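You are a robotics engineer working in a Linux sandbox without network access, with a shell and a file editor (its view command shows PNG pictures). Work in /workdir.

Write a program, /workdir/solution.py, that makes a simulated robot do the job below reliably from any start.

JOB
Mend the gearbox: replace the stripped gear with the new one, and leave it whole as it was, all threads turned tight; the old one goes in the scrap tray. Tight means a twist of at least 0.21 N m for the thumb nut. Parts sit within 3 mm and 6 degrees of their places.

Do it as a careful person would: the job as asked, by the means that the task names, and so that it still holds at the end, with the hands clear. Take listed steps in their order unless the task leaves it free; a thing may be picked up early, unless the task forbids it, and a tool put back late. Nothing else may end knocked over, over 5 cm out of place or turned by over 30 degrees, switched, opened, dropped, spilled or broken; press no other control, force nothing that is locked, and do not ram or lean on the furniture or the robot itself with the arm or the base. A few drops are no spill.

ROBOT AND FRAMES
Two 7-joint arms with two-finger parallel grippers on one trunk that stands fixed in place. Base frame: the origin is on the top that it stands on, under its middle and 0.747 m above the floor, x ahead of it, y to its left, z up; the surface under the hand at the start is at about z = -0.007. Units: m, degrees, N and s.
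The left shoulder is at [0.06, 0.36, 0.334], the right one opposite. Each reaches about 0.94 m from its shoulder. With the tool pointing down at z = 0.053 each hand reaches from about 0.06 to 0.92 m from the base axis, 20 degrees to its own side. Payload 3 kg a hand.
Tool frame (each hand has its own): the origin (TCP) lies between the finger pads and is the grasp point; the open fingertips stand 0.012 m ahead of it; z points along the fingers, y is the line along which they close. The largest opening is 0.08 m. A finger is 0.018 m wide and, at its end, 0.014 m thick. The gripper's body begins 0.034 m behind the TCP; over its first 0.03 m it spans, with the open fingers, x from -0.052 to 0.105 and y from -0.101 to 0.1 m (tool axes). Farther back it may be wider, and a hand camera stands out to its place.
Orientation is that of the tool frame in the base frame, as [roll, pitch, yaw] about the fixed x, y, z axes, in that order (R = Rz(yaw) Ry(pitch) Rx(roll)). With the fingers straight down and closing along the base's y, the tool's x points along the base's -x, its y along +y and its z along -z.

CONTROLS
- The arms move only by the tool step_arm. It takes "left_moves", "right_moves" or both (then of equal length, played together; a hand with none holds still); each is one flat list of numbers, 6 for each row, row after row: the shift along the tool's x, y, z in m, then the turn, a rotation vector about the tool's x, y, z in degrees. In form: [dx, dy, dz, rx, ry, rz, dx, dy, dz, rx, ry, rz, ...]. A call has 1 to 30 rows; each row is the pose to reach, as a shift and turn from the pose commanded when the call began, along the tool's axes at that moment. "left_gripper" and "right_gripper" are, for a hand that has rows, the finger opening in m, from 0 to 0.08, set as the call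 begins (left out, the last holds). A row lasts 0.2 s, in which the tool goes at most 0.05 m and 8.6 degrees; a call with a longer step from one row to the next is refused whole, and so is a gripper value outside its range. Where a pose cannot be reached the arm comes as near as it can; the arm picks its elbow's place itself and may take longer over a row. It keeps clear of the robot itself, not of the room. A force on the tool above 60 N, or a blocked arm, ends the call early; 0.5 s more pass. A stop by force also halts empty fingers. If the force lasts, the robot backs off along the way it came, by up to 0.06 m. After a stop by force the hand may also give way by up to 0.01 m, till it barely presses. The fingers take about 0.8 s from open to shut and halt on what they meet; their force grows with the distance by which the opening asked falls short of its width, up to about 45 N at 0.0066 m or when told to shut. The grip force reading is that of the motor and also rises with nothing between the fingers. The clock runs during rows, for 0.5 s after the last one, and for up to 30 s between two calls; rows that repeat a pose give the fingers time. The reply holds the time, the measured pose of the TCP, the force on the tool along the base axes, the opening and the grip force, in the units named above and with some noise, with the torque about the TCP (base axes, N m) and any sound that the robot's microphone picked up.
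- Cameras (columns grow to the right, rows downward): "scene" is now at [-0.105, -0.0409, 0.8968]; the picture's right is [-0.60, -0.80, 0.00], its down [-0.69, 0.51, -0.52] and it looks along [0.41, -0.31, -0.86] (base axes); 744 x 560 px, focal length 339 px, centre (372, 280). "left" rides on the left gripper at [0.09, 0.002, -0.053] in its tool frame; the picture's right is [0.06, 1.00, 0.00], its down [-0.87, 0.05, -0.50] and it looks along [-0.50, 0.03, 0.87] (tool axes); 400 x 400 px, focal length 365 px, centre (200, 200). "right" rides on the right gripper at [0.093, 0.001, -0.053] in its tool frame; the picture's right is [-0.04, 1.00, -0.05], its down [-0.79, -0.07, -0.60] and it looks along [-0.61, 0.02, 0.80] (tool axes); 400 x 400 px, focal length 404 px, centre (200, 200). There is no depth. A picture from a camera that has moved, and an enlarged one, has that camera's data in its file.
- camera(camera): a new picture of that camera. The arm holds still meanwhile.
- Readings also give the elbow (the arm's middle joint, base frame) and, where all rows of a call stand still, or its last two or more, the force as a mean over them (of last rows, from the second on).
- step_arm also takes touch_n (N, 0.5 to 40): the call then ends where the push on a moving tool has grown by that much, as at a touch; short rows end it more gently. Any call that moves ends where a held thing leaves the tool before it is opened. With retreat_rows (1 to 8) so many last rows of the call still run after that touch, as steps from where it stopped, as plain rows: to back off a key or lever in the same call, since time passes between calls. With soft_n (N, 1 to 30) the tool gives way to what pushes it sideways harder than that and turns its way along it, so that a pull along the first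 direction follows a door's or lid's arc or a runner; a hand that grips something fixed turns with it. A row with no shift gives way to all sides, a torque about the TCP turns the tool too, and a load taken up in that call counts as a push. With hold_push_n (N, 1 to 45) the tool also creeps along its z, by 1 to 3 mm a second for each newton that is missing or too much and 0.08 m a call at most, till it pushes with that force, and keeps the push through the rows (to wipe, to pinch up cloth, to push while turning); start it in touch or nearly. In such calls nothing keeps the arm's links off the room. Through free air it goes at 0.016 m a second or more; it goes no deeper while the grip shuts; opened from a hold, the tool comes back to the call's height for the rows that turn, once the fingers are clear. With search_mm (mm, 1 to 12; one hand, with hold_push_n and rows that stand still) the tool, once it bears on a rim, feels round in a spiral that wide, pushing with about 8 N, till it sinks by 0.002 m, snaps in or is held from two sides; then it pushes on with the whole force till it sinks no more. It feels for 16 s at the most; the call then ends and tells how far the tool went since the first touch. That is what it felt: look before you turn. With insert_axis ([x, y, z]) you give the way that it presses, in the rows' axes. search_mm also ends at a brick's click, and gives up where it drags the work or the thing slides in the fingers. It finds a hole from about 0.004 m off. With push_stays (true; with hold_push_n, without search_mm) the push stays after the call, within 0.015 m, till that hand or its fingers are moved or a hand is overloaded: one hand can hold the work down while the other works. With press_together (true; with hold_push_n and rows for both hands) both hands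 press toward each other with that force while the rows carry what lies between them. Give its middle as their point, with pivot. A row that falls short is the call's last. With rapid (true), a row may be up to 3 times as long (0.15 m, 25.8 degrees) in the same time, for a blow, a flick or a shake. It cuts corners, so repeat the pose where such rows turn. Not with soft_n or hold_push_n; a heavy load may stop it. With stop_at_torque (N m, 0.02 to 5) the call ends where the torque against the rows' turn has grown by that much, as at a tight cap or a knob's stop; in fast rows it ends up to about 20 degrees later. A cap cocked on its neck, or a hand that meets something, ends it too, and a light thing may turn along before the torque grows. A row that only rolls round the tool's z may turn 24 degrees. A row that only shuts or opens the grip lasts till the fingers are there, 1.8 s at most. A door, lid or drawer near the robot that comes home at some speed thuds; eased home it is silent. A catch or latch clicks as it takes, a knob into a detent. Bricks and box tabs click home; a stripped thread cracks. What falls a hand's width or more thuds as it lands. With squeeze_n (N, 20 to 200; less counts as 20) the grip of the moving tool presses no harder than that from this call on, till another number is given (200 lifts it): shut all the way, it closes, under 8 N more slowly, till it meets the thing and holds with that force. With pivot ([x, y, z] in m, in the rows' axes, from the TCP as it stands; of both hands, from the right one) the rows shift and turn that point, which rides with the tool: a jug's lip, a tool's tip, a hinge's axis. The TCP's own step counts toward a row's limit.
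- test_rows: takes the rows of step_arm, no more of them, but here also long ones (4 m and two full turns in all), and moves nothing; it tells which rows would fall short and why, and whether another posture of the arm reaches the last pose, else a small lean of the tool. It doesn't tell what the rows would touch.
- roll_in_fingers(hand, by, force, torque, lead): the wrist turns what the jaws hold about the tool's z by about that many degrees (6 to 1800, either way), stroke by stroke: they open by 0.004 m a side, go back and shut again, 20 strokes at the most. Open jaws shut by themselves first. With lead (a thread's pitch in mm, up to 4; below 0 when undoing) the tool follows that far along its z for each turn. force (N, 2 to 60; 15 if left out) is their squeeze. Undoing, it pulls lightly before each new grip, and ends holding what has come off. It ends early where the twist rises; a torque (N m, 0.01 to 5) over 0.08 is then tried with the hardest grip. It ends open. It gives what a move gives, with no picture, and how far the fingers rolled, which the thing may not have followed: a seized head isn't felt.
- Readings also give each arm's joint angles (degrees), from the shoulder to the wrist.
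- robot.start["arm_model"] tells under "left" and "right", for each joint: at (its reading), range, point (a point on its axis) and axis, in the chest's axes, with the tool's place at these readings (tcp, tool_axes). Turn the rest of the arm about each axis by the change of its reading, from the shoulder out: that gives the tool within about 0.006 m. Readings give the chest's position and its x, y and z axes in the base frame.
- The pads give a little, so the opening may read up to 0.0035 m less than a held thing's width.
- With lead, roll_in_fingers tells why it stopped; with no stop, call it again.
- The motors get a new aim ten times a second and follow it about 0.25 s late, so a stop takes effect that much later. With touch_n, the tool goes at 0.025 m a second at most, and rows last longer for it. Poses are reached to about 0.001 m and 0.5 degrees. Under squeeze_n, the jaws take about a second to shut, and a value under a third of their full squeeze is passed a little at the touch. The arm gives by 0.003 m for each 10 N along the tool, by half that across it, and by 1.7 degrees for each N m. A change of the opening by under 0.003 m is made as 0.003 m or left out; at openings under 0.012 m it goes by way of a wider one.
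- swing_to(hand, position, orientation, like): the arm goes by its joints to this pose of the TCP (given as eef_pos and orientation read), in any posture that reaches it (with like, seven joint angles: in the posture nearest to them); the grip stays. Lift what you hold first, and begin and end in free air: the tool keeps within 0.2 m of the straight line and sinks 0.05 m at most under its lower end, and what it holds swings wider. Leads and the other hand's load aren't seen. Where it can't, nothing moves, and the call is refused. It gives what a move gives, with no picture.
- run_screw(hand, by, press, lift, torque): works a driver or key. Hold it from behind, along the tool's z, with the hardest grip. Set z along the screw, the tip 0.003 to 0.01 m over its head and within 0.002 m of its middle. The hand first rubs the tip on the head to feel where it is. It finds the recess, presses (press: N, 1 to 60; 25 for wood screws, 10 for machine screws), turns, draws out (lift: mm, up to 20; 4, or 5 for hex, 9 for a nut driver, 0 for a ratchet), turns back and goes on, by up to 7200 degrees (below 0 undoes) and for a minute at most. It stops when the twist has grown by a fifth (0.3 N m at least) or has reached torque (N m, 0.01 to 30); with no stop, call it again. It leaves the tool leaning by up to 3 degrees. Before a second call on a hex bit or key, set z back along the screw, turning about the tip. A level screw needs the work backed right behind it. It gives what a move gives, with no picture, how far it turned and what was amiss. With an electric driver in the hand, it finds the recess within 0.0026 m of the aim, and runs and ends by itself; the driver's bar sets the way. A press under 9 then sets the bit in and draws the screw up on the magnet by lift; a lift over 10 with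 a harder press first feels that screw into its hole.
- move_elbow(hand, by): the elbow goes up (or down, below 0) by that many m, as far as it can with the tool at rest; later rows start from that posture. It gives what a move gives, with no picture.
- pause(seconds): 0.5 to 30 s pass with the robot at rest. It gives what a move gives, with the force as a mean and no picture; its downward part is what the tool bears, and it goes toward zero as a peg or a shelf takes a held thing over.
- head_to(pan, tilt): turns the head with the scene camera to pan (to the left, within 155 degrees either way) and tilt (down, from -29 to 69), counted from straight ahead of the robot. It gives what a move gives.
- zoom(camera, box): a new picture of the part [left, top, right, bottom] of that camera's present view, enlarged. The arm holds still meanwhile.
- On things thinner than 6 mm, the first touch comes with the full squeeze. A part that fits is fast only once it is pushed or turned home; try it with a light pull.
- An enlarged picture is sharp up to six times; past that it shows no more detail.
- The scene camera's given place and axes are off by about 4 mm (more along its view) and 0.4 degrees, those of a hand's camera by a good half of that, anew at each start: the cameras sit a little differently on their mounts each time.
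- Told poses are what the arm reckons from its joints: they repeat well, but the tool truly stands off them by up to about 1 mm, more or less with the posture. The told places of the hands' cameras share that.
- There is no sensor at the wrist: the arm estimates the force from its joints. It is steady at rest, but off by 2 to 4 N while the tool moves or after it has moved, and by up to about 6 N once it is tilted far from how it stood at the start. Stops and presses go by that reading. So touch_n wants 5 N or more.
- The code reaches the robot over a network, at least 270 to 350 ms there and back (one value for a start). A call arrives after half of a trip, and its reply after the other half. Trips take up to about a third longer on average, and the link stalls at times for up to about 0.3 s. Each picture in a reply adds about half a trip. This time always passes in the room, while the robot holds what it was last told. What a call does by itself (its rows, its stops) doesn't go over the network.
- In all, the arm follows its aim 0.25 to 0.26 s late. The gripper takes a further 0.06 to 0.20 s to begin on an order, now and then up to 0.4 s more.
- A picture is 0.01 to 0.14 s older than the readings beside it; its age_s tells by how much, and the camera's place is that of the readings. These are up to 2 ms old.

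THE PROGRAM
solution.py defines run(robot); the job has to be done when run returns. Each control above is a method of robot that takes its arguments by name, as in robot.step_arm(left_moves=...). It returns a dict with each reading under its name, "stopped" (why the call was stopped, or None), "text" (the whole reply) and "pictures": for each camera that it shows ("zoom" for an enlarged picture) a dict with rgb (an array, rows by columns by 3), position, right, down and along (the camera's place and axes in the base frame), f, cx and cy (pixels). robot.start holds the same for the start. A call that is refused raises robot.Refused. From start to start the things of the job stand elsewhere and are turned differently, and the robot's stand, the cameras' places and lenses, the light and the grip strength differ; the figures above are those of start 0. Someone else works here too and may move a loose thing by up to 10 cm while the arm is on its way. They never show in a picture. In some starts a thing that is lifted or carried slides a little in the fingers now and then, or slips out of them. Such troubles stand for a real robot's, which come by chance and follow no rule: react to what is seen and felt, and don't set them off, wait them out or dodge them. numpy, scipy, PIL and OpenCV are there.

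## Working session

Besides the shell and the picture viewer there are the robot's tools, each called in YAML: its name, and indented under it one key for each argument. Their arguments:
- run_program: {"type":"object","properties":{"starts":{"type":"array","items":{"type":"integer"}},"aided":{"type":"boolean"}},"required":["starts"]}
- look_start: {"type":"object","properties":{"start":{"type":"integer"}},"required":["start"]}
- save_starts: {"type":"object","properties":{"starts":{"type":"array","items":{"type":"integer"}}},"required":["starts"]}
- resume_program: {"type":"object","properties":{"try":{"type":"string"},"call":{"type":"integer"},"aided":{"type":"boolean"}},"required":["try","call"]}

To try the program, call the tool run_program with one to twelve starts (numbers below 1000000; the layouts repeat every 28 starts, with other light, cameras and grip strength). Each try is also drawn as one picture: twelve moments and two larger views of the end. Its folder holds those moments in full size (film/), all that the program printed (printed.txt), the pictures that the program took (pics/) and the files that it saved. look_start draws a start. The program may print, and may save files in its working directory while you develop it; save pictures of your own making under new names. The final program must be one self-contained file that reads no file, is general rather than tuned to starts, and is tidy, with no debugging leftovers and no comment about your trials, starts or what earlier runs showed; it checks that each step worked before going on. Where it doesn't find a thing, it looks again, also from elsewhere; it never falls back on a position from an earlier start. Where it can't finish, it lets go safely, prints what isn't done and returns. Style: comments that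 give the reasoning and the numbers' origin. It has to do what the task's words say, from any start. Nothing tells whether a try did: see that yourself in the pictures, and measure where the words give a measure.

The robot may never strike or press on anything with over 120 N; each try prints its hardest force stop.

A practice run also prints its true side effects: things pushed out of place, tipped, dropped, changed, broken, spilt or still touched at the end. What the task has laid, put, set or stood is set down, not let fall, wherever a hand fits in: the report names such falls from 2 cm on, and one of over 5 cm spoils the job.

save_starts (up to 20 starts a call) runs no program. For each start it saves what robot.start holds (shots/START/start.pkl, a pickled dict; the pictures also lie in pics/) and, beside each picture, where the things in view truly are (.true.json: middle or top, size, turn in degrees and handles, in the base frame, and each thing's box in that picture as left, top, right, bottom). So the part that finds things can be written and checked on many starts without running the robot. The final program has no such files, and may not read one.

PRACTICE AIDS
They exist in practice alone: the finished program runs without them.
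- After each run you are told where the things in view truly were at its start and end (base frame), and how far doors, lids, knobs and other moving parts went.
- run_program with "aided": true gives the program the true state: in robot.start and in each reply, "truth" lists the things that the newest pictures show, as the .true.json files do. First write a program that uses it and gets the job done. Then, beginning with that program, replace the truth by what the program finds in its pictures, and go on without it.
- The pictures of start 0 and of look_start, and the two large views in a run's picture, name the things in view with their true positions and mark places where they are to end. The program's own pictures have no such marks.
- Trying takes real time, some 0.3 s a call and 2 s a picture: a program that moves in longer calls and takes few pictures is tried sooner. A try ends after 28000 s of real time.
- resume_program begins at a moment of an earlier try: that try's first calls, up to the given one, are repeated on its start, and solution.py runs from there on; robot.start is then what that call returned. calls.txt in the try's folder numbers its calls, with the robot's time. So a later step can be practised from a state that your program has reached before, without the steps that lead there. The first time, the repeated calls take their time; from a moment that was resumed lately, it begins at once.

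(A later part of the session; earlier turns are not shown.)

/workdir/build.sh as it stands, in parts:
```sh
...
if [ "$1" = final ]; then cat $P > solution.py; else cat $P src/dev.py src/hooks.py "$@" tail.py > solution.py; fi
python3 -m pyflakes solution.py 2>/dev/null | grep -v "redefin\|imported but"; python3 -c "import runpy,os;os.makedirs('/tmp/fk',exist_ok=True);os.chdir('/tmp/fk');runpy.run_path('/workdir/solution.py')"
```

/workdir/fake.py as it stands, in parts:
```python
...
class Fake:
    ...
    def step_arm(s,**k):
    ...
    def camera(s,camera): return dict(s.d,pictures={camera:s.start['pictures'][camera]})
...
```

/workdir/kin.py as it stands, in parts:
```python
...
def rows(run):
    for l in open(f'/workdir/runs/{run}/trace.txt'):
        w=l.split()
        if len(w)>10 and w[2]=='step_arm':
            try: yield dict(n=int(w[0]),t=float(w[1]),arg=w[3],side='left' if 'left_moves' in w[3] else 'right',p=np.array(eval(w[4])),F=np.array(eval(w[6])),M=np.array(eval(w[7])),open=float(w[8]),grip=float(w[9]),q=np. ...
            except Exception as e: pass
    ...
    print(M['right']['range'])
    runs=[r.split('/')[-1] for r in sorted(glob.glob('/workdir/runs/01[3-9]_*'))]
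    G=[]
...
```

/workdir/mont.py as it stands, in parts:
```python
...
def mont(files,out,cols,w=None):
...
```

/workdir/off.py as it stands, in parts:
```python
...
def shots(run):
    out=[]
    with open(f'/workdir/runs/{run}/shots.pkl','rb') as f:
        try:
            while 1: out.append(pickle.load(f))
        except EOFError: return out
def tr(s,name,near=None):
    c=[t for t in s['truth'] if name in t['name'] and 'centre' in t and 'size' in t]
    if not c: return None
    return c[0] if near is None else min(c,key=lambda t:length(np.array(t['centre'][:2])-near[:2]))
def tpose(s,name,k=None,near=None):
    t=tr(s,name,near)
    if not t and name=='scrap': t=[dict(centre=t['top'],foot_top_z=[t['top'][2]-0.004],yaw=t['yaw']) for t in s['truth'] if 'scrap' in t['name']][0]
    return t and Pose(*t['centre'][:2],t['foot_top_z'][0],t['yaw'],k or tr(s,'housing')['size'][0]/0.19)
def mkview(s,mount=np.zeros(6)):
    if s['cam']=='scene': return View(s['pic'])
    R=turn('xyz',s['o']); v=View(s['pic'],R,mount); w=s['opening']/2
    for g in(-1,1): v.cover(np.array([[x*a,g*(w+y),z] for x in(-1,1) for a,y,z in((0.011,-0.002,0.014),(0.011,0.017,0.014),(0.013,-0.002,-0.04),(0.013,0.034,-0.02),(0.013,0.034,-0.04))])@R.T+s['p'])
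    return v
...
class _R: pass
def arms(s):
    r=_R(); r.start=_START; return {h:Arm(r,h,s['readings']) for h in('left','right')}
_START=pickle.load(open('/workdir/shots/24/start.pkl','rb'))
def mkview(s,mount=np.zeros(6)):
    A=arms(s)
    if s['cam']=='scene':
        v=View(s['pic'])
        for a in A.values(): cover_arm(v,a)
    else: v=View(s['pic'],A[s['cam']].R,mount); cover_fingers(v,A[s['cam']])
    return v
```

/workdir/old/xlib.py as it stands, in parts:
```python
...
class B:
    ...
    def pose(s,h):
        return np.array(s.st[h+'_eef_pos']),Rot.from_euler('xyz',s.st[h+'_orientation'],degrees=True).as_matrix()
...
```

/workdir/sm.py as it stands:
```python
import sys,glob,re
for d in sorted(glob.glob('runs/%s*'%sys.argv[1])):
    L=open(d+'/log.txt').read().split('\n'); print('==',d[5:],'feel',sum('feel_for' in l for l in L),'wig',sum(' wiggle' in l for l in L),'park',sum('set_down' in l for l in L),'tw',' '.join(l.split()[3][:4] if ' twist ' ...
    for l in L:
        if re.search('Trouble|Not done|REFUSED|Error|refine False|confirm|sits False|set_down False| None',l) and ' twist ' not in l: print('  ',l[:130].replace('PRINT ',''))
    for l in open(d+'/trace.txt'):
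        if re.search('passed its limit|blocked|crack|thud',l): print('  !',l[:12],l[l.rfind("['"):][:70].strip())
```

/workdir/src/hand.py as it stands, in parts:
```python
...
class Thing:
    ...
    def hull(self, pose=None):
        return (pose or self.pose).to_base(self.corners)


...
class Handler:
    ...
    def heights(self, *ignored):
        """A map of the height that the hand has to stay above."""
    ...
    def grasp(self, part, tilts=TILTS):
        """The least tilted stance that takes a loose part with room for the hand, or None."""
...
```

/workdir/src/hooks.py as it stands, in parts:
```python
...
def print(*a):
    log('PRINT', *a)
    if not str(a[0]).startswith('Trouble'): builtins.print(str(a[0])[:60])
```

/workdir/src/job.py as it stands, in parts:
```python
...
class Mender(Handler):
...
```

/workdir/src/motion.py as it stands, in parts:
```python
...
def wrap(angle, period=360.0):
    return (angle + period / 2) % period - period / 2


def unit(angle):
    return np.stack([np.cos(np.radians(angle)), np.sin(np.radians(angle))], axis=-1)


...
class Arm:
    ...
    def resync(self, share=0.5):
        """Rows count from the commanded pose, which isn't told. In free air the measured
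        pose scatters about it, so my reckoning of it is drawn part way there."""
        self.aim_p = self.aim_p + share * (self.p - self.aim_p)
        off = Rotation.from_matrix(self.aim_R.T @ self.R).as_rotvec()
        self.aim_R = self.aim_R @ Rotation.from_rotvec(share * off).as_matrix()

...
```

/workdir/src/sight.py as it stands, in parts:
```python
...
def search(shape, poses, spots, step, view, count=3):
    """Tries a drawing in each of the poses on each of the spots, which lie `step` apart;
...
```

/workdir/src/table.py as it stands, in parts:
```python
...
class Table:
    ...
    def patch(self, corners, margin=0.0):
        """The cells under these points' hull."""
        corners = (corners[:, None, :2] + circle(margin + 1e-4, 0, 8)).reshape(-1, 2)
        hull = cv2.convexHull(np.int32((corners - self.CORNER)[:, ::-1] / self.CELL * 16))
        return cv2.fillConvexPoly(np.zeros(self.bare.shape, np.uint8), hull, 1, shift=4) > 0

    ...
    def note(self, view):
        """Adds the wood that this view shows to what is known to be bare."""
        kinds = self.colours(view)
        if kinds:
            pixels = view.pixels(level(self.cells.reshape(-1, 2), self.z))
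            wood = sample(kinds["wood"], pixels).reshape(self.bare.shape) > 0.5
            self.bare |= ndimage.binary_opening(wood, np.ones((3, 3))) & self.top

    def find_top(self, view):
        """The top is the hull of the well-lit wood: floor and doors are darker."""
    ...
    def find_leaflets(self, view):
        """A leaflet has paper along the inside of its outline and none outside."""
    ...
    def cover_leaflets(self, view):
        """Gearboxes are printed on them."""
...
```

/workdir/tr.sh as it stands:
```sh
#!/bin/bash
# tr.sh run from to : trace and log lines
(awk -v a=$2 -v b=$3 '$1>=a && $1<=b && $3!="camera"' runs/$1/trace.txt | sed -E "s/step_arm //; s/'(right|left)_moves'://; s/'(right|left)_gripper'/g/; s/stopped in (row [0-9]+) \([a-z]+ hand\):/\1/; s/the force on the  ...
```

```bash
cd /workdir && grep -n " twist " runs/019_start78/log.txt | cut -c1-120 | head -30; cat > t.py <<'E'
from kin import *
R=list(rows('019_start78'))
for r in R:
    if 295<=r['n']<=365 and r['grip']>5: print(r['n'],r['arg'][14:100].replace("'right_gripper'",'g'),r['p'],r['F'],r['M'][2],r['open'],r['grip'],r['q'][6],r['rest'][:50])
E
python3 t.py
```

```text
73:334 t768 twist 0.03 T(thumb nut [0.321,-0.138,0.082] y-155.0 t0) -65
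74:347 t789 twist 0.23 T(thumb nut [0.321,-0.137,0.082] y135.0 t0) -65
75:350 t794 twist 0.18 T(thumb nut [0.322,-0.137,0.082] y131.0 t0) -65
76:353 t798 twist 0.31 T(thumb nut [0.322,-0.137,0.082] y128.0 t0) -66
77:356 t803 twist 0.31 T(thumb nut [0.322,-0.136,0.082] y125.0 t0) -68
78:359 t808 twist 0.33 T(thumb nut [0.322,-0.136,0.082] y121.0 t0) -70
79:362 t813 twist 0.36 T(thumb nut [0.322,-0.135,0.082] y118.0 t0) -73
80:365 t818 twist 0.43 T(thumb nut [0.322,-0.134,0.082] y114.0 t0) -76
81:378 t838 twist 0.21 T(thumb nut [0.322,-0.136,0.082] y94.0 t0) -95
82:381 t842 twist 0.25 T(thumb nut [0.322,-0.136,0.082] y91.0 t0) -98
83:384 t847 twist 0.42 T(thumb nut [0.322,-0.136,0.082] y87.0 t0) -101
84:387 t852 twist 0.35 T(thumb nut [0.323,-0.136,0.082] y84.0 t0) -104
85:390 t857 twist 0.32 T(thumb nut [0.323,-0.136,0.082] y80.0 t0) -108
86:393 t862 twist 0.42 T(thumb nut [0.323,-0.136,0.082] y76.0 t0) -111
87:396 t867 twist 0.28 T(thumb nut [0.323,-0.136,0.082] y72.0 t0) -115
88:409 t887 twist 0.34 T(thumb nut [0.324,-0.136,0.082] y54.0 t0) -132
89:412 t892 twist 0.11 T(thumb nut [0.325,-0.136,0.082] y51.0 t0) -135
90:425 t910 twist 0.37 T(thumb nut [0.325,-0.136,0.082] y47.0 t0) -140
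91:428 t916 twist 0.32 T(thumb nut [0.325,-0.136,0.082] y43.0 t0) -143
92:431 t921 twist 0.33 T(thumb nut [0.326,-0.137,0.082] y39.0 t0) -147
93:434 t926 twist 0.38 T(thumb nut [0.326,-0.137,0.082] y35.0 t0) -150
94:437 t930 twist 0.44 T(thumb nut [0.326,-0.138,0.082] y31.0 t0) -154
298 :(10,[0.0,0.0,0.0003,-0.0,-0.0,179.9982]),g:0.0,'stop_at_torque':0.45} [ 0.3201 -0.137   0.0954] [ 1.7  1.2 -1.3] 0.18 0.0262 67.0 45.5 []
300 :(10,[0.0,0.0,0.0006,-0.0,-0.0,179.9982]),g:0.0,'stop_at_torque':0.45} [ 0.3202 -0.1375  0.0956] [ 1.1 -0.4 -2. ] -0.01 0.026 67.5 44.8 []
302 :(10,[0.0,0.0,0.0006,-0.0,-0.0,179.9982]),g:0.0,'stop_at_torque':0.45} [ 0.3205 -0.1375  0.0952] [-0.4  0.1 -3.5] 0.13 0.0255 67.0 45.5 []
304 :(10,[0.0,0.0,0.0006,-0.0,0.0,179.9982]),g:0.0,'stop_at_torque':0.45} [ 0.32   -0.1375  0.0945] [-0.1  0.4 -2. ] 0.05 0.0255 67.4 44.8 []
306 :(10,[0.0,0.0,0.0006,-0.0,0.0,179.9982]),g:0.0,'stop_at_torque':0.45} [ 0.3207 -0.1372  0.0938] [ 2.5  0.3 -0.7] 0.22 0.0255 66.5 44.4 []
309 :(1,[0.0,0.0,0.0,0.0,0.0,0.0]),g:0.0} [ 0.3209 -0.1373  0.0935] [ 2.   0.  -2.7] 0.02 0.027 67.3 -120.9 []
311 :(1,[0.0,0.0,0.0,0.0,0.0,0.0]),g:0.0} [ 0.3209 -0.1373  0.0934] [ 1.   0.8 -1.7] 0.14 0.0255 66.7 -135.8 []
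313 :(1,[0.0,0.0,0.0,0.0,0.0,0.0]),g:0.0} [ 0.3211 -0.1374  0.0946] [ 2.   0.7 -1.8] 0.19 0.027 67.1 -150.7 []
315 :(30,[0.0,0.0,0.0041,-0.0,-0.0,167.9983]),g:0.0,'stop_at_torque':0.3} [ 0.3204 -0.1376  0.093 ] [-0.6 -1.7  7.1] 0.15 0.0255 66.8 32.4 []
316 :(2,[0.0,0.0,0.0,0.0,-0.0,11.9999]),'stop_at_torque':0.3} [ 0.3204 -0.1376  0.0929] [-1.6 -2.8  8.3] 0.06 0.0255 67.0 44.7 []
318 :(30,[0.0,0.0,0.0041,-0.0,-0.0,167.9983]),g:0.0,'stop_at_torque':0.3} [ 0.3207 -0.1371  0.0925] [-1.2 -2.6  9.1] 0.21 0.0255 67.3 32.8 []
319 :(2,[0.0,0.0,0.0,0.0,-0.0,11.9999]),'stop_at_torque':0.3} [ 0.3207 -0.1371  0.0925] [-1.2 -3.2  8.9] 0.14 0.0255 66.6 45.0 []
321 :(30,[0.0,0.0,0.0041,-0.0,-0.0,167.9983]),g:0.0,'stop_at_torque':0.3} [ 0.3205 -0.1376  0.092 ] [-3.3 -2.8 10.8] 0.17 0.0255 66.7 33.5 []
322 :(2,[0.0,0.0,0.0,0.0,-0.0,11.9999]),'stop_at_torque':0.3} [ 0.3205 -0.1376  0.092 ] [-1.4 -1.7 11.9] 0.23 0.0255 67.2 45.6 []
324 :(30,[0.0,0.0,0.0041,-0.0,-0.0,167.9983]),g:0.0,'stop_at_torque':0.3} [ 0.3209 -0.1373  0.0916] [-1.3 -1.7  6.7] 0.03 0.0255 67.1 33.1 []
325 :(2,[0.0,0.0,0.0,0.0,-0.0,11.9999]),'stop_at_torque':0.3} [ 0.3209 -0.1373  0.0916] [-1.5 -1.9  7.2] 0.01 0.0255 67.2 44.8 []
327 :(30,[0.0,0.0,0.0037,-0.0,-0.0,167.9983]),g:0.0,'stop_at_torque':0.3} [ 0.3215 -0.137   0.0908] [ 2.1 -2.6  5.7] 0.08 0.0255 67.1 33.4 []
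328 :(2,[0.0,0.0,0.0,0.0,-0.0,11.9999]),'stop_at_torque':0.3} [ 0.3215 -0.1372  0.0907] [ 3.6 -2.4  6.5] -0.01 0.0255 66.3 45.7 []
330 :(30,[0.0,0.0,0.0035,-0.0,-0.0,167.9983]),g:0.0,'stop_at_torque':0.3} [ 0.3208 -0.1373  0.0917] [ 3.2  1.4 -1.1] 0.04 0.0255 66.7 -101.4 ['stopped in row 9 (right hand): the torque grew b
333 :(4,[0.0,0.0,0.0035,-0.0,0.0,4.0]),g:0.0} [ 0.3207 -0.1374  0.0906] [-1.3 -2.7  7.3] 0.08 0.0255 67.4 -97.6 []
337 :(1,[0.0,0.0,0.0,0.0,0.0,0.0]),g:0.0} [ 0.3207 -0.1372  0.0903] [ 2.5  0.3 -2.2] 0.08 0.027 67.4 -127.6 []
339 :(1,[0.0,0.0,0.0,0.0,0.0,0.0]),g:0.0} [ 0.3212 -0.1369  0.0913] [ 2.5 -0.4 -1.2] 0.17 0.0255 66.7 -142.8 []
341 :(1,[0.0,0.0,0.0,0.0,0.0,0.0]),g:0.0} [ 0.3208 -0.1372  0.0905] [ 1.5 -0.2 -2.7] 0.05 0.027 67.5 -157.7 []
343 :(30,[-0.0,0.0,0.0035,-0.0,-0.0,167.9983]),g:0.0,'stop_at_torque':0.3} [ 0.3208 -0.1371  0.0902] [ 3.1 -1.2 -1.9] 0.17 0.0255 66.8 -75.5 ['stopped in row 14 (right hand): the torque grew 
346 :(4,[0.0,0.0,0.0035,-0.0,0.0,4.0]),g:0.0} [ 0.321  -0.1371  0.0909] [-0.4 -1.6  6.7] 0.35 0.0255 66.8 -71.7 []
349 :(4,[0.0,0.0,0.0035,0.0,0.0,4.0]),g:0.0} [ 0.3209 -0.137   0.0905] [-0.8 -2.1  8.1] 0.29 0.0255 67.2 -67.7 []
352 :(4,[0.0,0.0,0.0035,0.0,0.0,4.0]),g:0.0} [ 0.3216 -0.1362  0.0904] [1.9 1.2 6.9] 0.45 0.0255 66.7 -63.9 []
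355 :(4,[0.0,0.0,0.0035,0.0,0.0,4.0]),g:0.0} [ 0.3214 -0.1365  0.0905] [-1.5 -1.   8.5] 0.45 0.0257 66.8 -59.7 []
358 :(4,[0.0,0.0,0.0035,0.0,0.0,4.0]),g:0.0} [ 0.3217 -0.1359  0.0905] [ 1.7 -0.2  8.1] 0.47 0.0257 67.2 -55.8 []
361 :(4,[0.0,0.0,0.0035,0.0,0.0,4.0]),g:0.0} [ 0.3217 -0.1362  0.0904] [ 1.6 -4.5  7.9] 0.37 0.0257 66.9 -51.8 []
364 :(4,[0.0,0.0,0.0035,0.0,0.0,4.0]),g:0.0} [ 0.3219 -0.1361  0.0904] [ 2.7 -0.1  6.9] 0.61 0.0257 66.7 -48.4 []
```

```bash
cd /workdir && cat > t.py <<'E'
from kin import *
runs=[r.split('/')[-1] for r in sorted(glob.glob('/workdir/runs/01[3-9]_*'))]
for run in runs:
    try: L=open(f'runs/{run}/log.txt').read().split('\n')
    except: continue
    out=[]; last=None
    for l in L:
        m=re.search(r' twist (\S+) T\(.* y(\S+) t\S+\) (\S+)',l)
        if m:
            t,y,h=map(float,m.groups()); n=int(l.split()[0])
            if last and n-last[0]<5: out.append('%.2f(%d,%d)'%(t,wrap((last[1]-last[2])-(y-h)),wrap(last[2]-h)))
            else: out.append('| %.2f'%t)
            last=n,y,h
    R=list(rows(run)); W=[r['F'][2] for r in R if r['grip']>10 and r['F'][2]<-4 and '(4,' in r['arg']]
    if out: print(run[4:],'W',np.round(W[:2]),' '.join(out).replace('0.','.'))
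E
python3 t.py | cut -c1-250
```

```text
start5 W [-13. -12.] | .35 .37(3,0) .55(3,0) | .32 .39(4,0) .49(3,0)
start9 W [] | .42 .39(3,0) | .02 | .38 .54(4,0)
start11 W [] | .34 .31(4,0) .43(3,0) .51(3,0) | .42 .49(3,0)
start12 W [-10. -10.] | .46 .46(3,0) | .01 | .19 .31(3,0) .40(4,0) .52(2,0)
start18 W [-16. -18.] | .00 | .28 .39(4,0) .38(3,0) | .01 | .21 .31(4,0) .51(3,0) .50(3,0)
start2 W [ -9. -11.] | .18 .42(3,0) .45(3,0) | .24 .53(3,0) .47(3,0)
start25 W [-14.  -9.] | .01 | .03 | .06 | .29 .47(3,0) .60(4,0) | .25 .35(4,0) .43(3,0) .46(3,0)
start26 W [] | .39 .44(1,2) | .33 .39(3,0) .52(0,3)
start41 W [-12. -11.] | .26 .32(3,0) .58(4,0) .73(3,0) | .09 | .39 .77(3,0)
start7 W [-15. -18.] | .03 | .31 .47(2,1) .38(4,0) | .18 .49(3,0) .53(3,0)
start4 W [] | .42 .52(4,0) | .08 | .48 .36(3,0) .78(2,0)
start59 W [-8. -9.] | .04 | .56 .65(3,0) | .03 | .49 .66(3,0)
start69 W [-14.  -9.] | .02 | .14 | .50 .56(4,-1) | .10 | .21 .40(3,0) .46(3,0)
start70 W [-15. -14.] | .01 | .23 .40(4,0) .54(3,0) | .27 .35(3,0) .46(4,0) .65(3,0)
start71 W [-14. -13.] | .20 .35(3,0) .48(3,0) | .49 .36(3,0) .11(3,0) | .57 .97(3,0)
start73 W [-12.  -6.] | .00 | -.02 | .04 | .34 .35(4,0) .54(3,0) | .33 .33(3,0) .57(3,0)
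start75 W [-18. -14.] | .42 .40(3,0) | .03 | .43 .48(3,0)
start78 W [-13. -12.] | .03 | .23 .18(4,0) .31(2,1) .31(1,2) .33(2,2) .36(0,3) .43(1,3) | .21 .25(0,3) .42(1,3) .35(0,3) .32(0,4) .42(1,3) .28(0,4) | .34 .11(0,3) | .37 .32(1,3) .33(0,4) .38(1,3) .44(0,4)
start80 W [-9. -9.] | .26 .25(3,0) .44(3,0) .40(4,0) | .01 | .31 .37(3,0) .68(4,0)
```

```bash
cd /workdir && cat > t.py <<'E'
from kin import *
runs=[r.split('/')[-1] for r in sorted(glob.glob('/workdir/runs/%s*'%sys.argv[1]))]
for run in runs:
    S=shots(run); out=[]; last=None
    L=open(f'runs/{run}/log.txt').read().split('\n'); tw=[int(l.split()[0]) for l in L if ' twist ' in l]
    if not tw: continue
    for s in S:
        if s['n']<tw[-1]: continue
        h=tr(s,'housing'); 
        nuts=[t for t in s['truth'] if 'thumb nut' in t['name'] and 'centre' in t]
        rel={int(np.sign((np.array(t['centre'][:2])-h['centre'][:2])@unit(h['yaw']))):int(wrap(t['yaw']-h['yaw'])) for t in nuts}
        out.append('%s/%s@%d'%(rel.get(-1),rel.get(1),h['yaw']))
    R=[r for r in rows(run) if r['n']>tw[-1] and r['grip']>10]
    print(run[4:],*[o for i,o in enumerate(out) if i==0 or o!=out[i-1]],'Mz',[float(r['M'][2]) for r in R])
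E
python3 t.py '01[89]' | cut -c1-250
```

```text
start11 -148/-105@-95 Mz []
start12 113/-143@-93 113/-144@-99 112/-144@-99 Mz [-0.14, -0.29, 0.1, 0.1, -0.15, 0.1, 0.02, 0.08]
start18 -122/-144@-111 -121/-144@-69 -121/-144@-110 -121/-144@-111 Mz [0.29, 0.33, -0.02, 0.02, -0.08, -0.16, -0.07, 0.1, 0.12, 0.08, 0.06, 0.13]
start2 27/-174@46 28/-174@26 28/-174@38 28/-173@34 28/-172@35 Mz [0.07, -0.19, -0.11, 0.1, -0.04, -0.18, -0.03, -0.09, 0.35, 0.22, 0.13, 0.26, -0.04, -0.06, -0.05, -0.19]
start25 -112/-33@-62 -112/-32@-62 -112/-26@-104 -111/-26@-86 -108/-26@-86 -108/-26@-81 Mz [0.1, 0.08, 0.19, 0.25, 0.13, 0.01, 0.43, 0.38, 0.26, 0.45, 0.21, 0.14, 0.13, 0.14, 0.05, 0.04, 0.33, 0.07, 0.43, 0.39, 0.31, 0.3, 0.11, 0.18]
start26 -135/-109@-104 Mz []
start41 -86/-124@-50 -86/-124@-49 -85/-123@-51 Mz [-0.3, 0.05, -0.29, -0.03, -0.3, -0.11, -0.32, -0.25, 0.15]
start7 -170/112@157 -169/113@110 -169/113@-173 -170/113@-156 -170/113@-155 Mz [-0.02, -0.18, -0.13, 0.13, -0.08, 0.39, 0.27, -0.24, -0.1, 0.1, 0.2, 0.28, 0.36, -0.17, -0.09, -0.1, 0.21]
start4 -56/-67@-144 Mz []
start59 -165/-146@-86 -165/-146@-72 -165/-143@-84 -164/-143@-86 Mz [0.11, 0.2, 0.23, 0.23, -0.08, -0.24, -0.57, -0.39, 0.15, -0.11, -0.19, -0.04]
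start69 -83/-124@-45 -84/-125@-47 -84/-124@-50 Mz [-0.26, -0.16, -0.06, -0.01, -0.09, 0.11, -0.03, -0.16, -0.14]
start70 117/-140@-50 117/-140@-78 117/-140@-50 117/-138@-50 117/-136@-50 Mz [0.06, -0.11, 0.07, 0.31, 0.15, 0.05, 0.04, -0.08, -0.07, -0.33, -0.3, -0.39, 0.01, -0.27, -0.19, -0.25]
start71 176/159@-54 177/160@-36 177/160@-35 Mz [0.2, 0.43, 0.24, 0.27, 0.26, 0.37, 0.3, 0.55]
start73 -67/125@-46 -66/125@-14 -66/126@-46 -65/125@-45 -65/125@-46 Mz [0.23, -0.1, 0.0, 0.0, 0.07, 0.02, 0.04, 0.35, -0.12, -0.26, -0.15, -0.14, 0.04, -0.06, 0.07, 0.21]
start75 135/-123@-62 136/-123@-63 135/-124@-62 135/-123@-62 Mz [-0.05, 0.02, -0.03, -0.13, 0.21, 0.03, 0.18, 0.32, 0.04, 0.15, 0.24, 0.07]
start78 -169/None@-154 -175/36@-154 -175/35@-154 -175/36@-154 Mz [0.35, -0.03, 0.08, 0.09, 0.08, 0.3, 0.22, 0.19, 0.27, 0.06, 0.23, 0.23, 0.15, 0.05, 0.08, 0.12, 0.02, 0.06, 0.21, 0.03, 0.04, 0.08, 0.05]
start80 163/-159@-88 161/-159@-80 162/-159@-59 161/-159@-58 161/-160@-57 160/-160@-59 160/-160@-58 Mz [0.24, 0.3, -0.25, 0.19, 0.08, 0.19, 0.36, 0.33, 0.18, 0.19, 0.24, 0.37, -0.06, 0.0, 0.12, 0.28, 0.39, 0.19, 0.3, 0.31, 0.1, 0.17, 0.12, 0.3]
```

```bash
cd /workdir && ./tr.sh 019_start78 362 366 | cut -c1-200; cat > solution.py <<'E'
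import numpy as np
def run(robot):
    def mv(rows, **k):
        return robot.step_arm(right_moves=[float(v) for r in rows for v in (0, 0, r[0], 0, 0, r[1])], **k)
    def f(r): return '%.2f(F%.0f z%.1f y%.1f)' % (r['right_ft_torque'][2], r['right_ft_force'][2], 1000 * r['right_eef_pos'][2], r['right_orientation'][2])
    def truth():
        r = robot.camera(camera='right')
        return [t.get('yaw') for t in r['truth'] if 'housing' in t['name'] or 'thumb nut' in t['name'] and t['centre'][2] > 0.05]
    mv([(-0.0035, 0)])
    for press in (0, 0, 0, 0, .0035, .0035, .0035, .007, .007, .007, .01, .01):
        a = mv([(0, 0), (press, 0), (press, 2), (press, 4)], right_gripper=0)
        b = robot.pause(seconds=0.5)
        c = mv([(-press, 0)])
        d = mv([(0, 0)], right_gripper=0.037)
        print(press, f(a), f(b), f(c), f(d), round(c['right_ft_torque'][2] - d['right_ft_torque'][2], 2), truth())
E
```

```text
362 812.8 {(1,[0,0,0,0,0,0]),g:.03752235148602334} [.3217,-.1362,.0903] [-179.6,.2,-87] [2.6,-1.2,-1.8] [.09,.3,.01] .0376 .1 [32.2,.1,8.3,166.1,-.5,13.4,-52]
362 t813 twist 0.36 T(thumb nut [0.322,-0.135,0.082] y118.0 t0) -73
363 813.8 {(1,[-0,-0,-.0035,0,0,0])} [.3205,-.1374,.0906] [-179.6,.2,-87.8] [2,-.4,-1.7] [.04,.11,.18] .0376 .1 [32.1,-.1,8.3,166.4,-.4,13.3,-51.2]
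364 815.8 {(4,[0,0,.0035,0,0,4]),g:.0} [.3219,-.1361,.0904] [-179.8,.3,-91.5] [2.7,-.1,6.9] [.04,.21,.61] .0257 66.7 [32.2,.1,8.4,166,.5,13.5,-48.4]
365 817.5 {(1,[0,0,0,0,0,0]),g:.03752235148602334} [.3219,-.1362,.0902] [-179.8,.4,-91.4] [1.6,0,-1.1] [-.02,.29,.18] .0377 .1 [32.2,.1,8.4,166.1,.5,13.4,-48.5]
365 t818 twist 0.43 T(thumb nut [0.322,-0.134,0.082] y114.0 t0) -76
366 819.3 {(5,[-0,-0,-.0035,0,-0,-89.9991])} [.3211,-.1368,.0909] [-179.7,-.2,-1.7] [1.2,0,-.5] [.01,.2,.17] .0377 .1 [31.7,-.1,8.9,166.2,.4,13.6,-138.1]
```

resume_program:
  try: "019_start78"
  call: 365
  aided: true

```text
start 78: the program ran to its end; ended at 891 s after 61 calls; force stops 0; side effects: none; picture: runs/023_start78/film.png
truly, at the start (base frame, m): gearbox housing middle [0.276, -0.234, 0.042], turned -66.0 degrees; step gear middle [0.27, -0.221, 0.047], turned -66.0 degrees; new gear middle [0.344, -0.437, 0.007], turned -100.0 degrees; gear bridge middle [0.276, -0.234, 0.069], turned -66.0 degrees; thumb nut middle [0.247, -0.169, 0.083], turned -33.0 degrees; thumb nut middle [0.306, -0.3, 0.083], turned -147.0 degrees; stripped gear middle [0.285, -0.252, 0.052], turned -66.0 degrees; gearbox leaflet middle [0.6, -0.341, 0.141], turned -84.0 degrees; scrap tray middle [0.24, -0.653, 0.011], turned 12.0 degrees; wheel motor middle [0.297, 0.231, 0.023], turned -84.0 degrees
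truly, at the end (base frame, m): gearbox housing middle [0.293, -0.196, 0.042], turned -118.0 degrees; step gear middle [0.3, -0.183, 0.047], turned -118.0 degrees; new gear middle [0.284, -0.214, 0.052], turned -48.0 degrees; gear bridge middle [0.293, -0.196, 0.069], turned -118.0 degrees; thumb nut middle [0.327, -0.133, 0.082], turned 65.0 degrees; motor pinion middle [0.314, -0.156, 0.036], turned to 0.0 degrees (shut 0.0, open 360.0); control board middle [0.234, 0.167, 0.008], turned -31.0 degrees; gearbox leaflet middle [0.6, -0.341, 0.141], turned -84.0 degrees; wheel motor middle [0.297, 0.231, 0.023], turned -84.0 degrees; motor clip middle [0.138, 0.245, 0.01], turned -72.0 degrees
truly, parts that move: motor pinion turns from 0 (shut) to 360 (open) degrees: 0 at the start, 0 to 0 on the way, 0 at the end
0 0.35(F2 z91.4 y-95.6) 0.30(F1 z91.3 y-95.6) 0.35(F-1 z91.3 y-95.6) 0.26(F-2 z91.0 y-96.2) 0.09 [-80.0, 109.0]
0 0.29(F-1 z91.2 y-99.4) 0.12(F-1 z91.2 y-99.6) 0.21(F0 z91.2 y-99.6) -0.03(F-2 z91.1 y-100.1) 0.24 [-84.0, 105.0]
0 0.31(F-0 z91.3 y-103.7) 0.29(F2 z91.3 y-103.7) 0.21(F-1 z91.3 y-103.7) 0.10(F-1 z91.0 y-104.0) 0.11 [-88.0, 100.0]
0 0.41(F-2 z91.1 y-107.3) 0.28(F-2 z91.1 y-107.5) 0.41(F1 z91.1 y-107.6) 0.12(F-2 z91.0 y-108.1) 0.29 [-91.0, 96.0]
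0.0035 0.33(F9 z90.9 y-111.6) 0.34(F9 z90.8 y-111.6) 0.23(F-2 z90.8 y-111.7) 0.13(F-2 z90.7 y-112.2) 0.1 [-95.0, 92.0]
0.0035 0.31(F6 z90.8 y-115.3) 0.16(F6 z90.8 y-115.5) 0.26(F-2 z90.8 y-115.6) 0.03(F-2 z90.6 y-116.1) 0.23 [-98.0, 88.0]
0.0035 0.22(F8 z90.5 y-119.6) 0.17(F8 z90.5 y-119.7) 0.33(F-0 z90.5 y-119.8) 0.03(F-1 z90.4 y-120.1) 0.3 [-102.0, 84.0]
0.007 0.45(F18 z90.3 y-123.2) 0.28(F20 z90.2 y-123.5) 0.44(F-2 z90.2 y-123.8) -0.08(F-1 z91.1 y-124.3) 0.52 [-105.0, 80.0]
0.007 0.47(F17 z90.9 y-127.3) 0.33(F17 z90.9 y-127.4) 0.27(F-2 z90.8 y-127.5) 0.08(F-2 z91.0 y-128.0) 0.19 [-108.0, 77.0]
0.007 0.32(F16 z90.8 y-131.1) 0.38(F17 z90.7 y-131.5) 0.43(F-1 z90.6 y-131.7) 0.27(F-2 z90.6 y-132.2) 0.16 [-111.0, 73.0]
0.01 0.39(F26 z90.3 y-135.2) 0.28(F27 z90.2 y-135.3) 0.25(F-1 z90.4 y-135.6) 0.12(F-2 z90.3 y-136.2) 0.13 [-115.0, 69.0]
0.01 0.60(F24 z90.3 y-139.3) 0.54(F23 z90.2 y-139.5) 0.23(F-2 z90.4 y-139.8) 0.08(F-0 z90.9 y-140.0) 0.15 [-118.0, 65.0]
```

```bash
cd /workdir && grep " twist " runs/019_start71/log.txt | tail -1; cat > solution.py <<'E'
import numpy as np
def run(robot):
    def mv(rows, **k):
        return robot.step_arm(right_moves=[float(v) for r in rows for v in (0, 0, r[0], 0, 0, r[1])], **k)
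    def f(r): return '%.2f(F%.0f z%.1f y%.1f o%.1f)' % (r['right_ft_torque'][2], r['right_ft_force'][2], 1000 * r['right_eef_pos'][2], r['right_orientation'][2], 1000 * r['right_opening'])
    def truth():
        r = robot.camera(camera='right')
        return [t.get('yaw') for t in r['truth'] if 'housing' in t['name'] or 'thumb nut' in t['name'] and t['centre'][2] > 0.05]
    for i in range(14):
        a = mv([(0, 0), (0, 2), (0, 4)], right_gripper=0)
        d = mv([(-0.0035, 0)], right_gripper=0.037)
        mv([(0.0035, 0)], right_gripper=0.0)
        print(f(a), f(d), round(a['right_ft_torque'][2] - d['right_ft_torque'][2], 2), truth(), [l for l in a['text'].split('\n') if 'sound' in l or 'crack' in l])
E
python3 - <<'E'
s=open('/workdir/solution.py').read()
s=s.replace("""        a = mv([(0, 0), (0, 2), (0, 4)], right_gripper=0)
        d = mv([(-0.0035, 0)], right_gripper=0.037)
        mv([(0.0035, 0)], right_gripper=0.0)
""","""        mv([(-0.0035, 0)])
        a = mv([(0, 0), (0.0035, 0), (0.0035, 2), (0.0035, 4)], right_gripper=0)
        d = mv([(0, 0)], right_gripper=0.039)
""")
open('/workdir/solution.py','w').write(s)
E
```

```text
394 t914 twist 0.97 T(thumb nut [0.467,-0.369,0.08] y105.0 t0) -54
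```

resume_program:
  try: "019_start71"
  call: 394
  aided: true

```text
start 71: the program ran to its end; ended at 988 s after 56 calls; force stops 2, the hardest at 116 N; side effects: none; picture: runs/024_start71/film.png
truly, at the start (base frame, m): gearbox housing middle [0.398, -0.326, 0.039], turned -35.0 degrees; step gear middle [0.385, -0.317, 0.044], turned -35.0 degrees; new gear middle [0.341, -0.707, 0.003], turned 70.0 degrees; gear bridge middle [0.398, -0.326, 0.067], turned -35.0 degrees; thumb nut middle [0.336, -0.282, 0.081], turned 142.0 degrees; thumb nut middle [0.459, -0.37, 0.081], turned 77.0 degrees; stripped gear middle [0.415, -0.338, 0.049], turned -35.0 degrees; scrap tray top [0.433, -0.656, -0.004], turned 138.0 degrees; scrap tray middle [0.433, -0.656, 0.006], turned 138.0 degrees; gearbox leaflet middle [0.65, -0.551, 0.13], turned -87.0 degrees
truly, at the end (base frame, m): gearbox housing middle [0.422, -0.308, 0.039], turned -55.0 degrees; step gear middle [0.413, -0.296, 0.044], turned -55.0 degrees; new gear middle [0.434, -0.326, 0.049], turned -152.0 degrees; gear bridge middle [0.422, -0.308, 0.067], turned -55.0 degrees; thumb nut middle [0.379, -0.247, 0.08], turned 121.0 degrees; thumb nut middle [0.465, -0.37, 0.08], turned 90.0 degrees; stripped gear middle [0.433, -0.654, 0.006], turned 168.0 degrees; scrap tray top [0.434, -0.656, -0.004], turned 138.0 degrees; gearbox leaflet middle [0.65, -0.551, 0.13], turned -87.0 degrees; scrap tray middle [0.434, -0.656, 0.006], turned 138.0 degrees
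truly, parts that move: motor pinion turns from 0 (shut) to 360 (open) degrees: 0 at the start, 0 to 0 on the way, 0 at the end
1.16(F14 z89.5 y-64.1 o27.5) 0.12(F2 z89.4 y-64.3 o38.5) 1.04 [-54.0, 97.0] []
1.19(F14 z89.4 y-68.3 o28.1) 0.20(F2 z89.3 y-68.6 o39.1) 0.99 [-54.0, 96.0] []
0.91(F10 z89.1 y-72.5 o28.4) 0.18(F2 z89.0 y-72.8 o39.4) 0.73 [-55.0, 95.0] []
0.93(F12 z88.9 y-76.3 o28.8) 0.26(F3 z88.8 y-76.6 o38.7) 0.67 [-55.0, 94.0] []
0.90(F13 z88.6 y-80.5 o29.0) 0.14(F2 z88.6 y-80.9 o38.9) 0.76 [-55.0, 94.0] []
0.71(F16 z89.3 y-84.8 o29.2) 0.17(F3 z89.2 y-84.9 o39.1) 0.54 [-55.0, 93.0] []
0.78(F11 z89.0 y-88.7 o29.2) 0.30(F1 z88.9 y-88.9 o39.1) 0.48 [-55.0, 93.0] []
0.76(F13 z88.9 y-92.9 o29.0) 0.25(F2 z88.9 y-93.2 o38.9) 0.51 [-55.0, 92.0] []
0.56(F15 z89.3 y-97.2 o28.6) 0.28(F2 z89.2 y-97.4 o38.7) 0.28 [-55.0, 92.0] []
0.62(F12 z88.7 y-101.5 o28.3) 0.21(F2 z88.6 y-101.7 o39.2) 0.41 [-55.0, 92.0] []
0.49(F12 z89.0 y-105.4 o27.7) 0.20(F1 z88.9 y-105.7 o38.7) 0.29 [-55.0, 92.0] []
0.71(F17 z89.3 y-109.4 o27.2) 0.25(F2 z89.2 y-109.6 o39.1) 0.46 [-55.0, 92.0] []
1.08(F14 z89.2 y-112.2 o27.2) 0.16(F1 z89.1 y-112.6 o39.1) 0.92 [-55.0, 91.0] []
1.01(F11 z88.8 y-116.0 o27.5) 0.29(F3 z88.7 y-116.3 o38.5) 0.72 [-55.0, 90.0] []
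```

```bash
cd /workdir && python3 sm.py 019_start57 | head -30; python3 sm.py 019_start66 | head -24
```

```text
== 019_start57 feel 0 wig 0 park 0 tw 
   19 t48 refine False 0.31 gearbox err[-2.0 -5.2 -3.0] yaw-0.0 lean0/0
   23 t63 confirm False 0.3 gearbox err[-0.8 0.2 -3.0] yaw-0.4 lean0/0
   27 t80 confirm False 0.31 gearbox err[1.3 1.1 -3.0] yaw179.7 lean0/0
   31 t100 confirm False 0.28 gearbox err[3.2 0.7 -3.0] yaw-1.2 lean0/0
   35 t118 confirm False 0.26 gearbox err[1.0 -0.5 -3.0] yaw-0.6 lean0/0
   39 t136 confirm False 0.32 gearbox err[1.0 -1.0 -3.0] yaw-0.9 lean0/0
   43 t155 confirm False 0.27 gearbox err[4.8 1.9 -3.0] yaw179.5 lean0/0
   52 t209 Trouble in making room to work: the right arm did not get to its place (None)
   56 t218 refine False 0.31 gearbox err[-2.0 -5.2 -3.0] yaw-0.0 lean0/0
   60 t231 confirm False 0.3 gearbox err[-0.8 0.4 -3.0] yaw-0.4 lean0/0
   64 t248 confirm False 0.31 gearbox err[1.9 -0.4 -3.0] yaw-0.6 lean0/0
   68 t267 confirm False 0.28 gearbox err[3.2 0.9 -3.0] yaw-1.1 lean0/0
   72 t284 confirm False 0.27 gearbox err[1.3 -0.8 -3.0] yaw-0.6 lean0/0
   76 t302 confirm False 0.31 gearbox err[1.1 -1.0 -3.0] yaw-0.8 lean0/0
   80 t320 confirm False 0.3 gearbox err[5.4 2.2 -3.0] yaw179.4 lean0/0
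   90 t374 Trouble in making room to work: the right arm did not get to its place (None)
   94 t382 refine False 0.31 gearbox err[-2.0 -5.2 -3.0] yaw-0.0 lean0/0
   98 t397 confirm False 0.32 gearbox err[3.2 -0.5 -3.0] yaw-0.5 lean0/0
   102 t413 confirm False 0.3 gearbox err[1.8 1.0 -3.0] yaw179.7 lean0/0
   106 t431 confirm False 0.24 gearbox err[1.3 -0.4 -3.0] yaw-0.8 lean0/0
   110 t448 confirm False 0.27 gearbox err[1.2 -1.0 -3.0] yaw-0.6 lean0/0
   114 t465 confirm False 0.31 gearbox err[-0.1 -1.1 -3.0] yaw-0.9 lean0/0
   118 t484 confirm False 0.27 gearbox err[5.5 2.0 -3.0] yaw179.3 lean0/0
   127 t533 Trouble in making room to work: the right arm did not get to its place (None)
   131 t542 refine False 0.32 gearbox err[-2.0 -5.2 -3.0] yaw-0.0 lean0/0
   135 t555 confirm False 0.29 gearbox err[-0.2 0.3 -3.0] yaw0.0 lean0/0
   139 t572 confirm False 0.31 gearbox err[2.1 1.1 -3.0] yaw179.7 lean0/0
   143 t590 confirm False 0.24 gearbox err[1.1 0.0 -3.0] yaw-1.1 lean0/0
   147 t607 confirm False 0.26 gearbox err[1.1 -0.9 -3.0] yaw-0.6 lean0/0
== 019_start66 feel 0 wig 0 park 1 tw |
   183 t423 Trouble in taking the second nut off: the thumb nut slipped out of the fingers
   187 t432 refine False 0.22 thumb nut err[-95.1 48.1 0.2] yaw-8.3 lean0/0
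   191 t443 confirm True 0.41 thumb nut err[-133.5 4.2 47.9] yaw-8.3 lean84/0
   191 t443 Trouble in taking the second nut off: there is no room to take the thumb nut
   199 t454 height_on_seat sits None 0.24 thumb nut T(thumb nut [0.363,-0.078,0.004] y-134.0 t0)
   201 t457 refine False 0.21 thumb nut err[-140.6 4.1 0.2] yaw-8.3 lean0/0
   205 t469 confirm True 0.67 thumb nut err[-0.4 -0.1 0.2] yaw0.5 lean0/0
   205 t469 Trouble in taking the second nut off: there is no room to take the thumb nut
   233 t529 Trouble in taking the second nut off: there is no room to take the thumb nut
   237 t533 Trouble in taking the second nut off: there is no room to take the thumb nut
   241 t538 Trouble in taking the second nut off: there is no room to take the thumb nut
   245 t544 Trouble in putting the gearbox back in its place: the gearbox can't be led back
   249 t549 Trouble in putting the gearbox back in its place: the gearbox can't be led back
   253 t553 Trouble in putting the gearbox back in its place: the gearbox can't be led back
   257 t558 Trouble in putting the gearbox back in its place: the gearbox can't be led back
   261 t563 Trouble in putting the gearbox back in its place: the gearbox can't be led back
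   265 t567 Trouble in putting the gearbox back in its place: the gearbox can't be led back
   269 t574 Not done: taking the second nut off; taking the bridge off; putting the stripped gear in the tray; fitting the new 
```

```bash
cd /workdir && cat fake.py | head -60; cat plan.py; cat mont.py; ls runs/019_start66/film; grep -n "choose_arm\|work_place\|measure_box\|set_down" runs/019_start66/log.txt | cut -c1-200
```

```text
import pickle,json,numpy as np,sys,runpy,os
from scipy.spatial.transform import Rotation as Rot
class Fake:
    class Refused(Exception): pass
    def __init__(s,n):
        s.start=pickle.load(open(f'/workdir/shots/{n}/start.pkl','rb'))
        s.start['truth']=json.load(open(f'/workdir/shots/{n}/pics/000_scene.true.json'))['things']
        s.d=dict(s.start); s.d['pictures']={}; s.n=0
    def step_arm(s,**k):
        for h in('left','right'):
            if h+'_moves' in k:
                rows=np.reshape(k[h+'_moves'],(-1,6)); assert len(rows)<=30
                pr=np.zeros(6)
                for r in rows:
                    d=np.linalg.norm(r[:3]-pr[:3]); rv=(Rot.from_rotvec(pr[3:],degrees=True).inv()*Rot.from_rotvec(r[3:],degrees=True)).as_rotvec(degrees=True)
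                    assert d<=0.05,d
                    assert np.linalg.norm(rv)<=(24 if d<1e-5 and np.linalg.norm(rv[:2])<1e-3 else 8.6),(rv,d)
                    pr=r
                R=Rot.from_euler('xyz',s.d[h+'_orientation'],degrees=True)
                s.d[h+'_eef_pos']=list(s.d[h+'_eef_pos']+R.apply(pr[:3])); s.d[h+'_orientation']=list((R*Rot.from_rotvec(pr[3:],degrees=True)).as_euler('xyz',degrees=True))
                s.d['t']+=0.2*len(rows)+0.9
                if h+'_gripper' in k: s.d[h+'_opening']=k[h+'_gripper']
        return dict(s.d)
    def camera(s,camera): return dict(s.d,pictures={camera:s.start['pictures'][camera]})
    def swing_to(s,hand,position,orientation,like=None):
        s.d[hand+'_eef_pos']=position; s.d[hand+'_orientation']=orientation; return dict(s.d)
    def __getattr__(s,n): return lambda **k: dict(s.d)
if __name__=='__main__':
    os.makedirs('/tmp/fk',exist_ok=True); os.chdir('/tmp/fk')
    for n in sys.argv[1:]:
        f=Fake(int(n)); runpy.run_path('/workdir/solution.py')['run'](f); print(n,'ok',f.d['t'])
from off import *
from off import _R,_START
from multiprocessing import Pool
import os
cv2.setNumThreads(1); Arm.tuck=lambda *a:None
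def load(r):
    S=shots(r); S=[s for s in S if s['n']<40]; rb=_R(); rb.start=_START; M=Mender(rb); T=M.table; f=f'/tmp/tab{r}.pkl'
    if os.path.exists(f): T.top,T.bare,L=pickle.load(open(f,'rb')); T.leaflets=[Pose(*l) for l in L]
    else:
        V=[mkview(s) for s in S]; T.find_top(V[0]); T.find_leaflets(V[0])
        for v in V: T.cover_leaflets(v); T.note(v)
        pickle.dump((T.top,T.bare,[tuple(l) for l in T.leaflets]),open(f,'wb'))
    for th,n in((M.box,'housing'),(M.new_gear,'new gear'),(M.tray,'scrap')):
        th.pose=tpose(S[min(6,len(S)-1)] if n=='housing' else S[-1],n,1.0 if n=='scrap' else None)._replace(z=T.z); T.bare|=T.patch(th.hull(),0.025)
    return M
def one(r):
    o=[]; rng=np.random.default_rng(int(r[9:]))
    for i in range(int(sys.argv[1])):
        M=load(r); T=M.table
        if i:
            for th in(M.box,M.new_gear,M.tray): th.pose=th.pose.moved(th.pose.xy+rng.normal(0,.012,2),yaw=th.pose.yaw+rng.normal(0,8))
            T.leaflets=[l.moved(l.xy+rng.normal(0,.01,2)) for l in T.leaflets]
        t0=time.time(); M.choose_arm(); t0=time.time()-t0
        g=M.box.pose if M.workable(M.box.pose,M.heights(M.box)) else M.work_place(); k=''
        if not g: g=M.work_place(M.new_gear); k='g'
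        o.append('%s%s%s%s%s'%(M.arm.side[0],'%.0f'%(100*length(g.xy-M.box.pose.xy)) if g else 'XX',k,'' if all(M.side_stances(None)) else '!!','(%.0fs)'%t0 if t0>8 else ''))
    print(int(r[9:])%28,*o,flush=True)
if __name__=='__main__':
    R={int(r[9:])%28:r for r in RUNS+[d[5:] for d in sorted(glob.glob('runs/01[678]*'))]}
    Pool(2).map(one,[R[k] for k in (map(int,sys.argv[2:]) if sys.argv[2:] else sorted(R))],1)
import sys,cv2,numpy as np
def mont(files,out,cols,w=None):
    ims=[cv2.imread(f) if isinstance(f,str) else f for f in files]
    if w: ims=[cv2.resize(i,(w,int(i.shape[0]*w/i.shape[1])),interpolation=cv2.INTER_AREA if w<i.shape[1] else cv2.INTER_CUBIC) for i in ims]
    H=max(i.shape[0] for i in ims);W=max(i.shape[1] for i in ims)
    rows=(len(ims)+cols-1)//cols
    M=np.zeros((rows*H,cols*W,3),np.uint8)
    for k,i in enumerate(ims):
        i=i.copy()
        if isinstance(files[k],str): cv2.putText(i,'/'.join(files[k].split('/')[-3:]).replace('pics/','').replace('.png',''),(3,14),0,0.45,(0,255,255),1)
        M[k//cols*H:k//cols*H+i.shape[0],k%cols*W:k%cols*W+i.shape[1]]=i
    cv2.imwrite(out,M)
if __name__=='__main__':
    mont(sys.argv[4:],sys.argv[1],int(sys.argv[2]),int(sys.argv[3]))
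00_0s.png
01_22s.png
02_49s.png
03_76s.png
04_117s.png
05_147s.png
06_185s.png
07_246s.png
08_308s.png
09_382s.png
10_471s.png
11_575s.png
1:17 t32 work_place right [0.045,0.045,0,0]
2:17 t32 work_place left [0.03,0.015,0,-10]
3:19 t37 choose_arm right 2 gearbox err[-5.8 -4.0 -1.0] yaw0.2 lean0/0 new gear err[-6.9 -4.7 -1.0] yaw-0.4 lean0/0 tray [0.2716,-0.2997,-0.005,76.3] lean0
5:43 t84 measure_box gearbox err[-0.2 0.4 0.6] yaw0.1 lean0/0 0.971 [0.184,0.087,0.091] [0.0017,0.0001,-0.0052,0.169,-0.0933,0.0521] [0.0009,0.0001]
8:48 t109 work_place right [0.03,0.045,0,0]
13:92 t189 measure_box gearbox err[-0.6 -0.0 0.2] yaw0.2 lean0/0 0.9713 [0.184,0.087,0.091] [0.0018,0.0001,-0.0051,0.178,-0.1027,0.0787] [0.0009,0.0001]
23:137 t310 set_down True [0.235,0.19,0.0125] 0 0
48:231 t514 measure_box gearbox err[-0.8 -0.2 0.2] yaw-0.4 lean0/0 0.9711 [0.184,0.087,0.091] [0.0018,-0.0001,-0.0051,0.1802,-0.1275,0.0043] [0.0069,0]
```

```bash
cd /workdir && cat > state.py <<'E'
from off import *
from off import _R,_START
def state(r,n,side='right'):
    S=[s for s in shots(r) if s['n']<=n]; rb=_R(); rb.start=_START; M=Mender(rb); T=M.table
    M.arm=[a for a in M.arms if a.side==side][0]
    V=[mkview(s) for s in S if s['n']<22 or 'measure_box' in str(s['tag'])]; T.find_top(V[0]); T.find_leaflets(V[0])
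    for v in V: T.cover_leaflets(v); T.note(v)
    for th,nm in((M.box,'housing'),(M.new_gear,'new gear'),(M.tray,'scrap')):
        th.pose=tpose(S[6],nm,1.0 if nm=='scrap' else None); T.bare|=T.patch(th.hull(),0.025); th.pose=tpose(S[-1],nm,1.0 if nm=='scrap' else None)
    T.z=M.box.pose.z; M.arm.readings.update(S[-1]['readings']); M.arm.resync(1.0)
    return M,S
def hmap(M,*ign):
    h=M.heights(*ign)-M.table.z; im=cv2.applyColorMap(np.uint8(np.clip(np.sqrt(np.maximum(h,0)/0.3),0,1)*255),cv2.COLORMAP_JET); im[~M.table.top]//=2
    return cv2.resize(im[::-1,::-1][30:200,110:380],None,fx=2.4,fy=2.4,interpolation=0)
E
cat > t.py <<'E'
from state import *
M,S=state('019_start66',205)
n=M.nuts[1]; n.fitted=False; n.pose=tpose(S[-1],'thumb nut',near=np.array([.363,-.078])); print(n.pose,M.box.pose,M.new_gear.pose,M.grasp(n))
mont([hmap(M),cv2.imread('runs/019_start66/film/10_471s.png')],'v/a.png',2)
E
python3 t.py
```

```text
Pose(x=0.363, y=-0.078, z=-0.004, yaw=-134.0, size=0.968421052631579, pitch=0.0, roll=0.0) Pose(x=0.213, y=-0.001, z=-0.004, yaw=-82.0, size=0.968421052631579, pitch=0.0, roll=0.0) Pose(x=0.405, y=-0.129, z=-0.004, yaw=-170.0, size=0.968421052631579, pitch=0.0, roll=0.0) (array([ 0.363 , -0.078 ,  0.0124]), np.float64(222.94340871032026), 0)
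```

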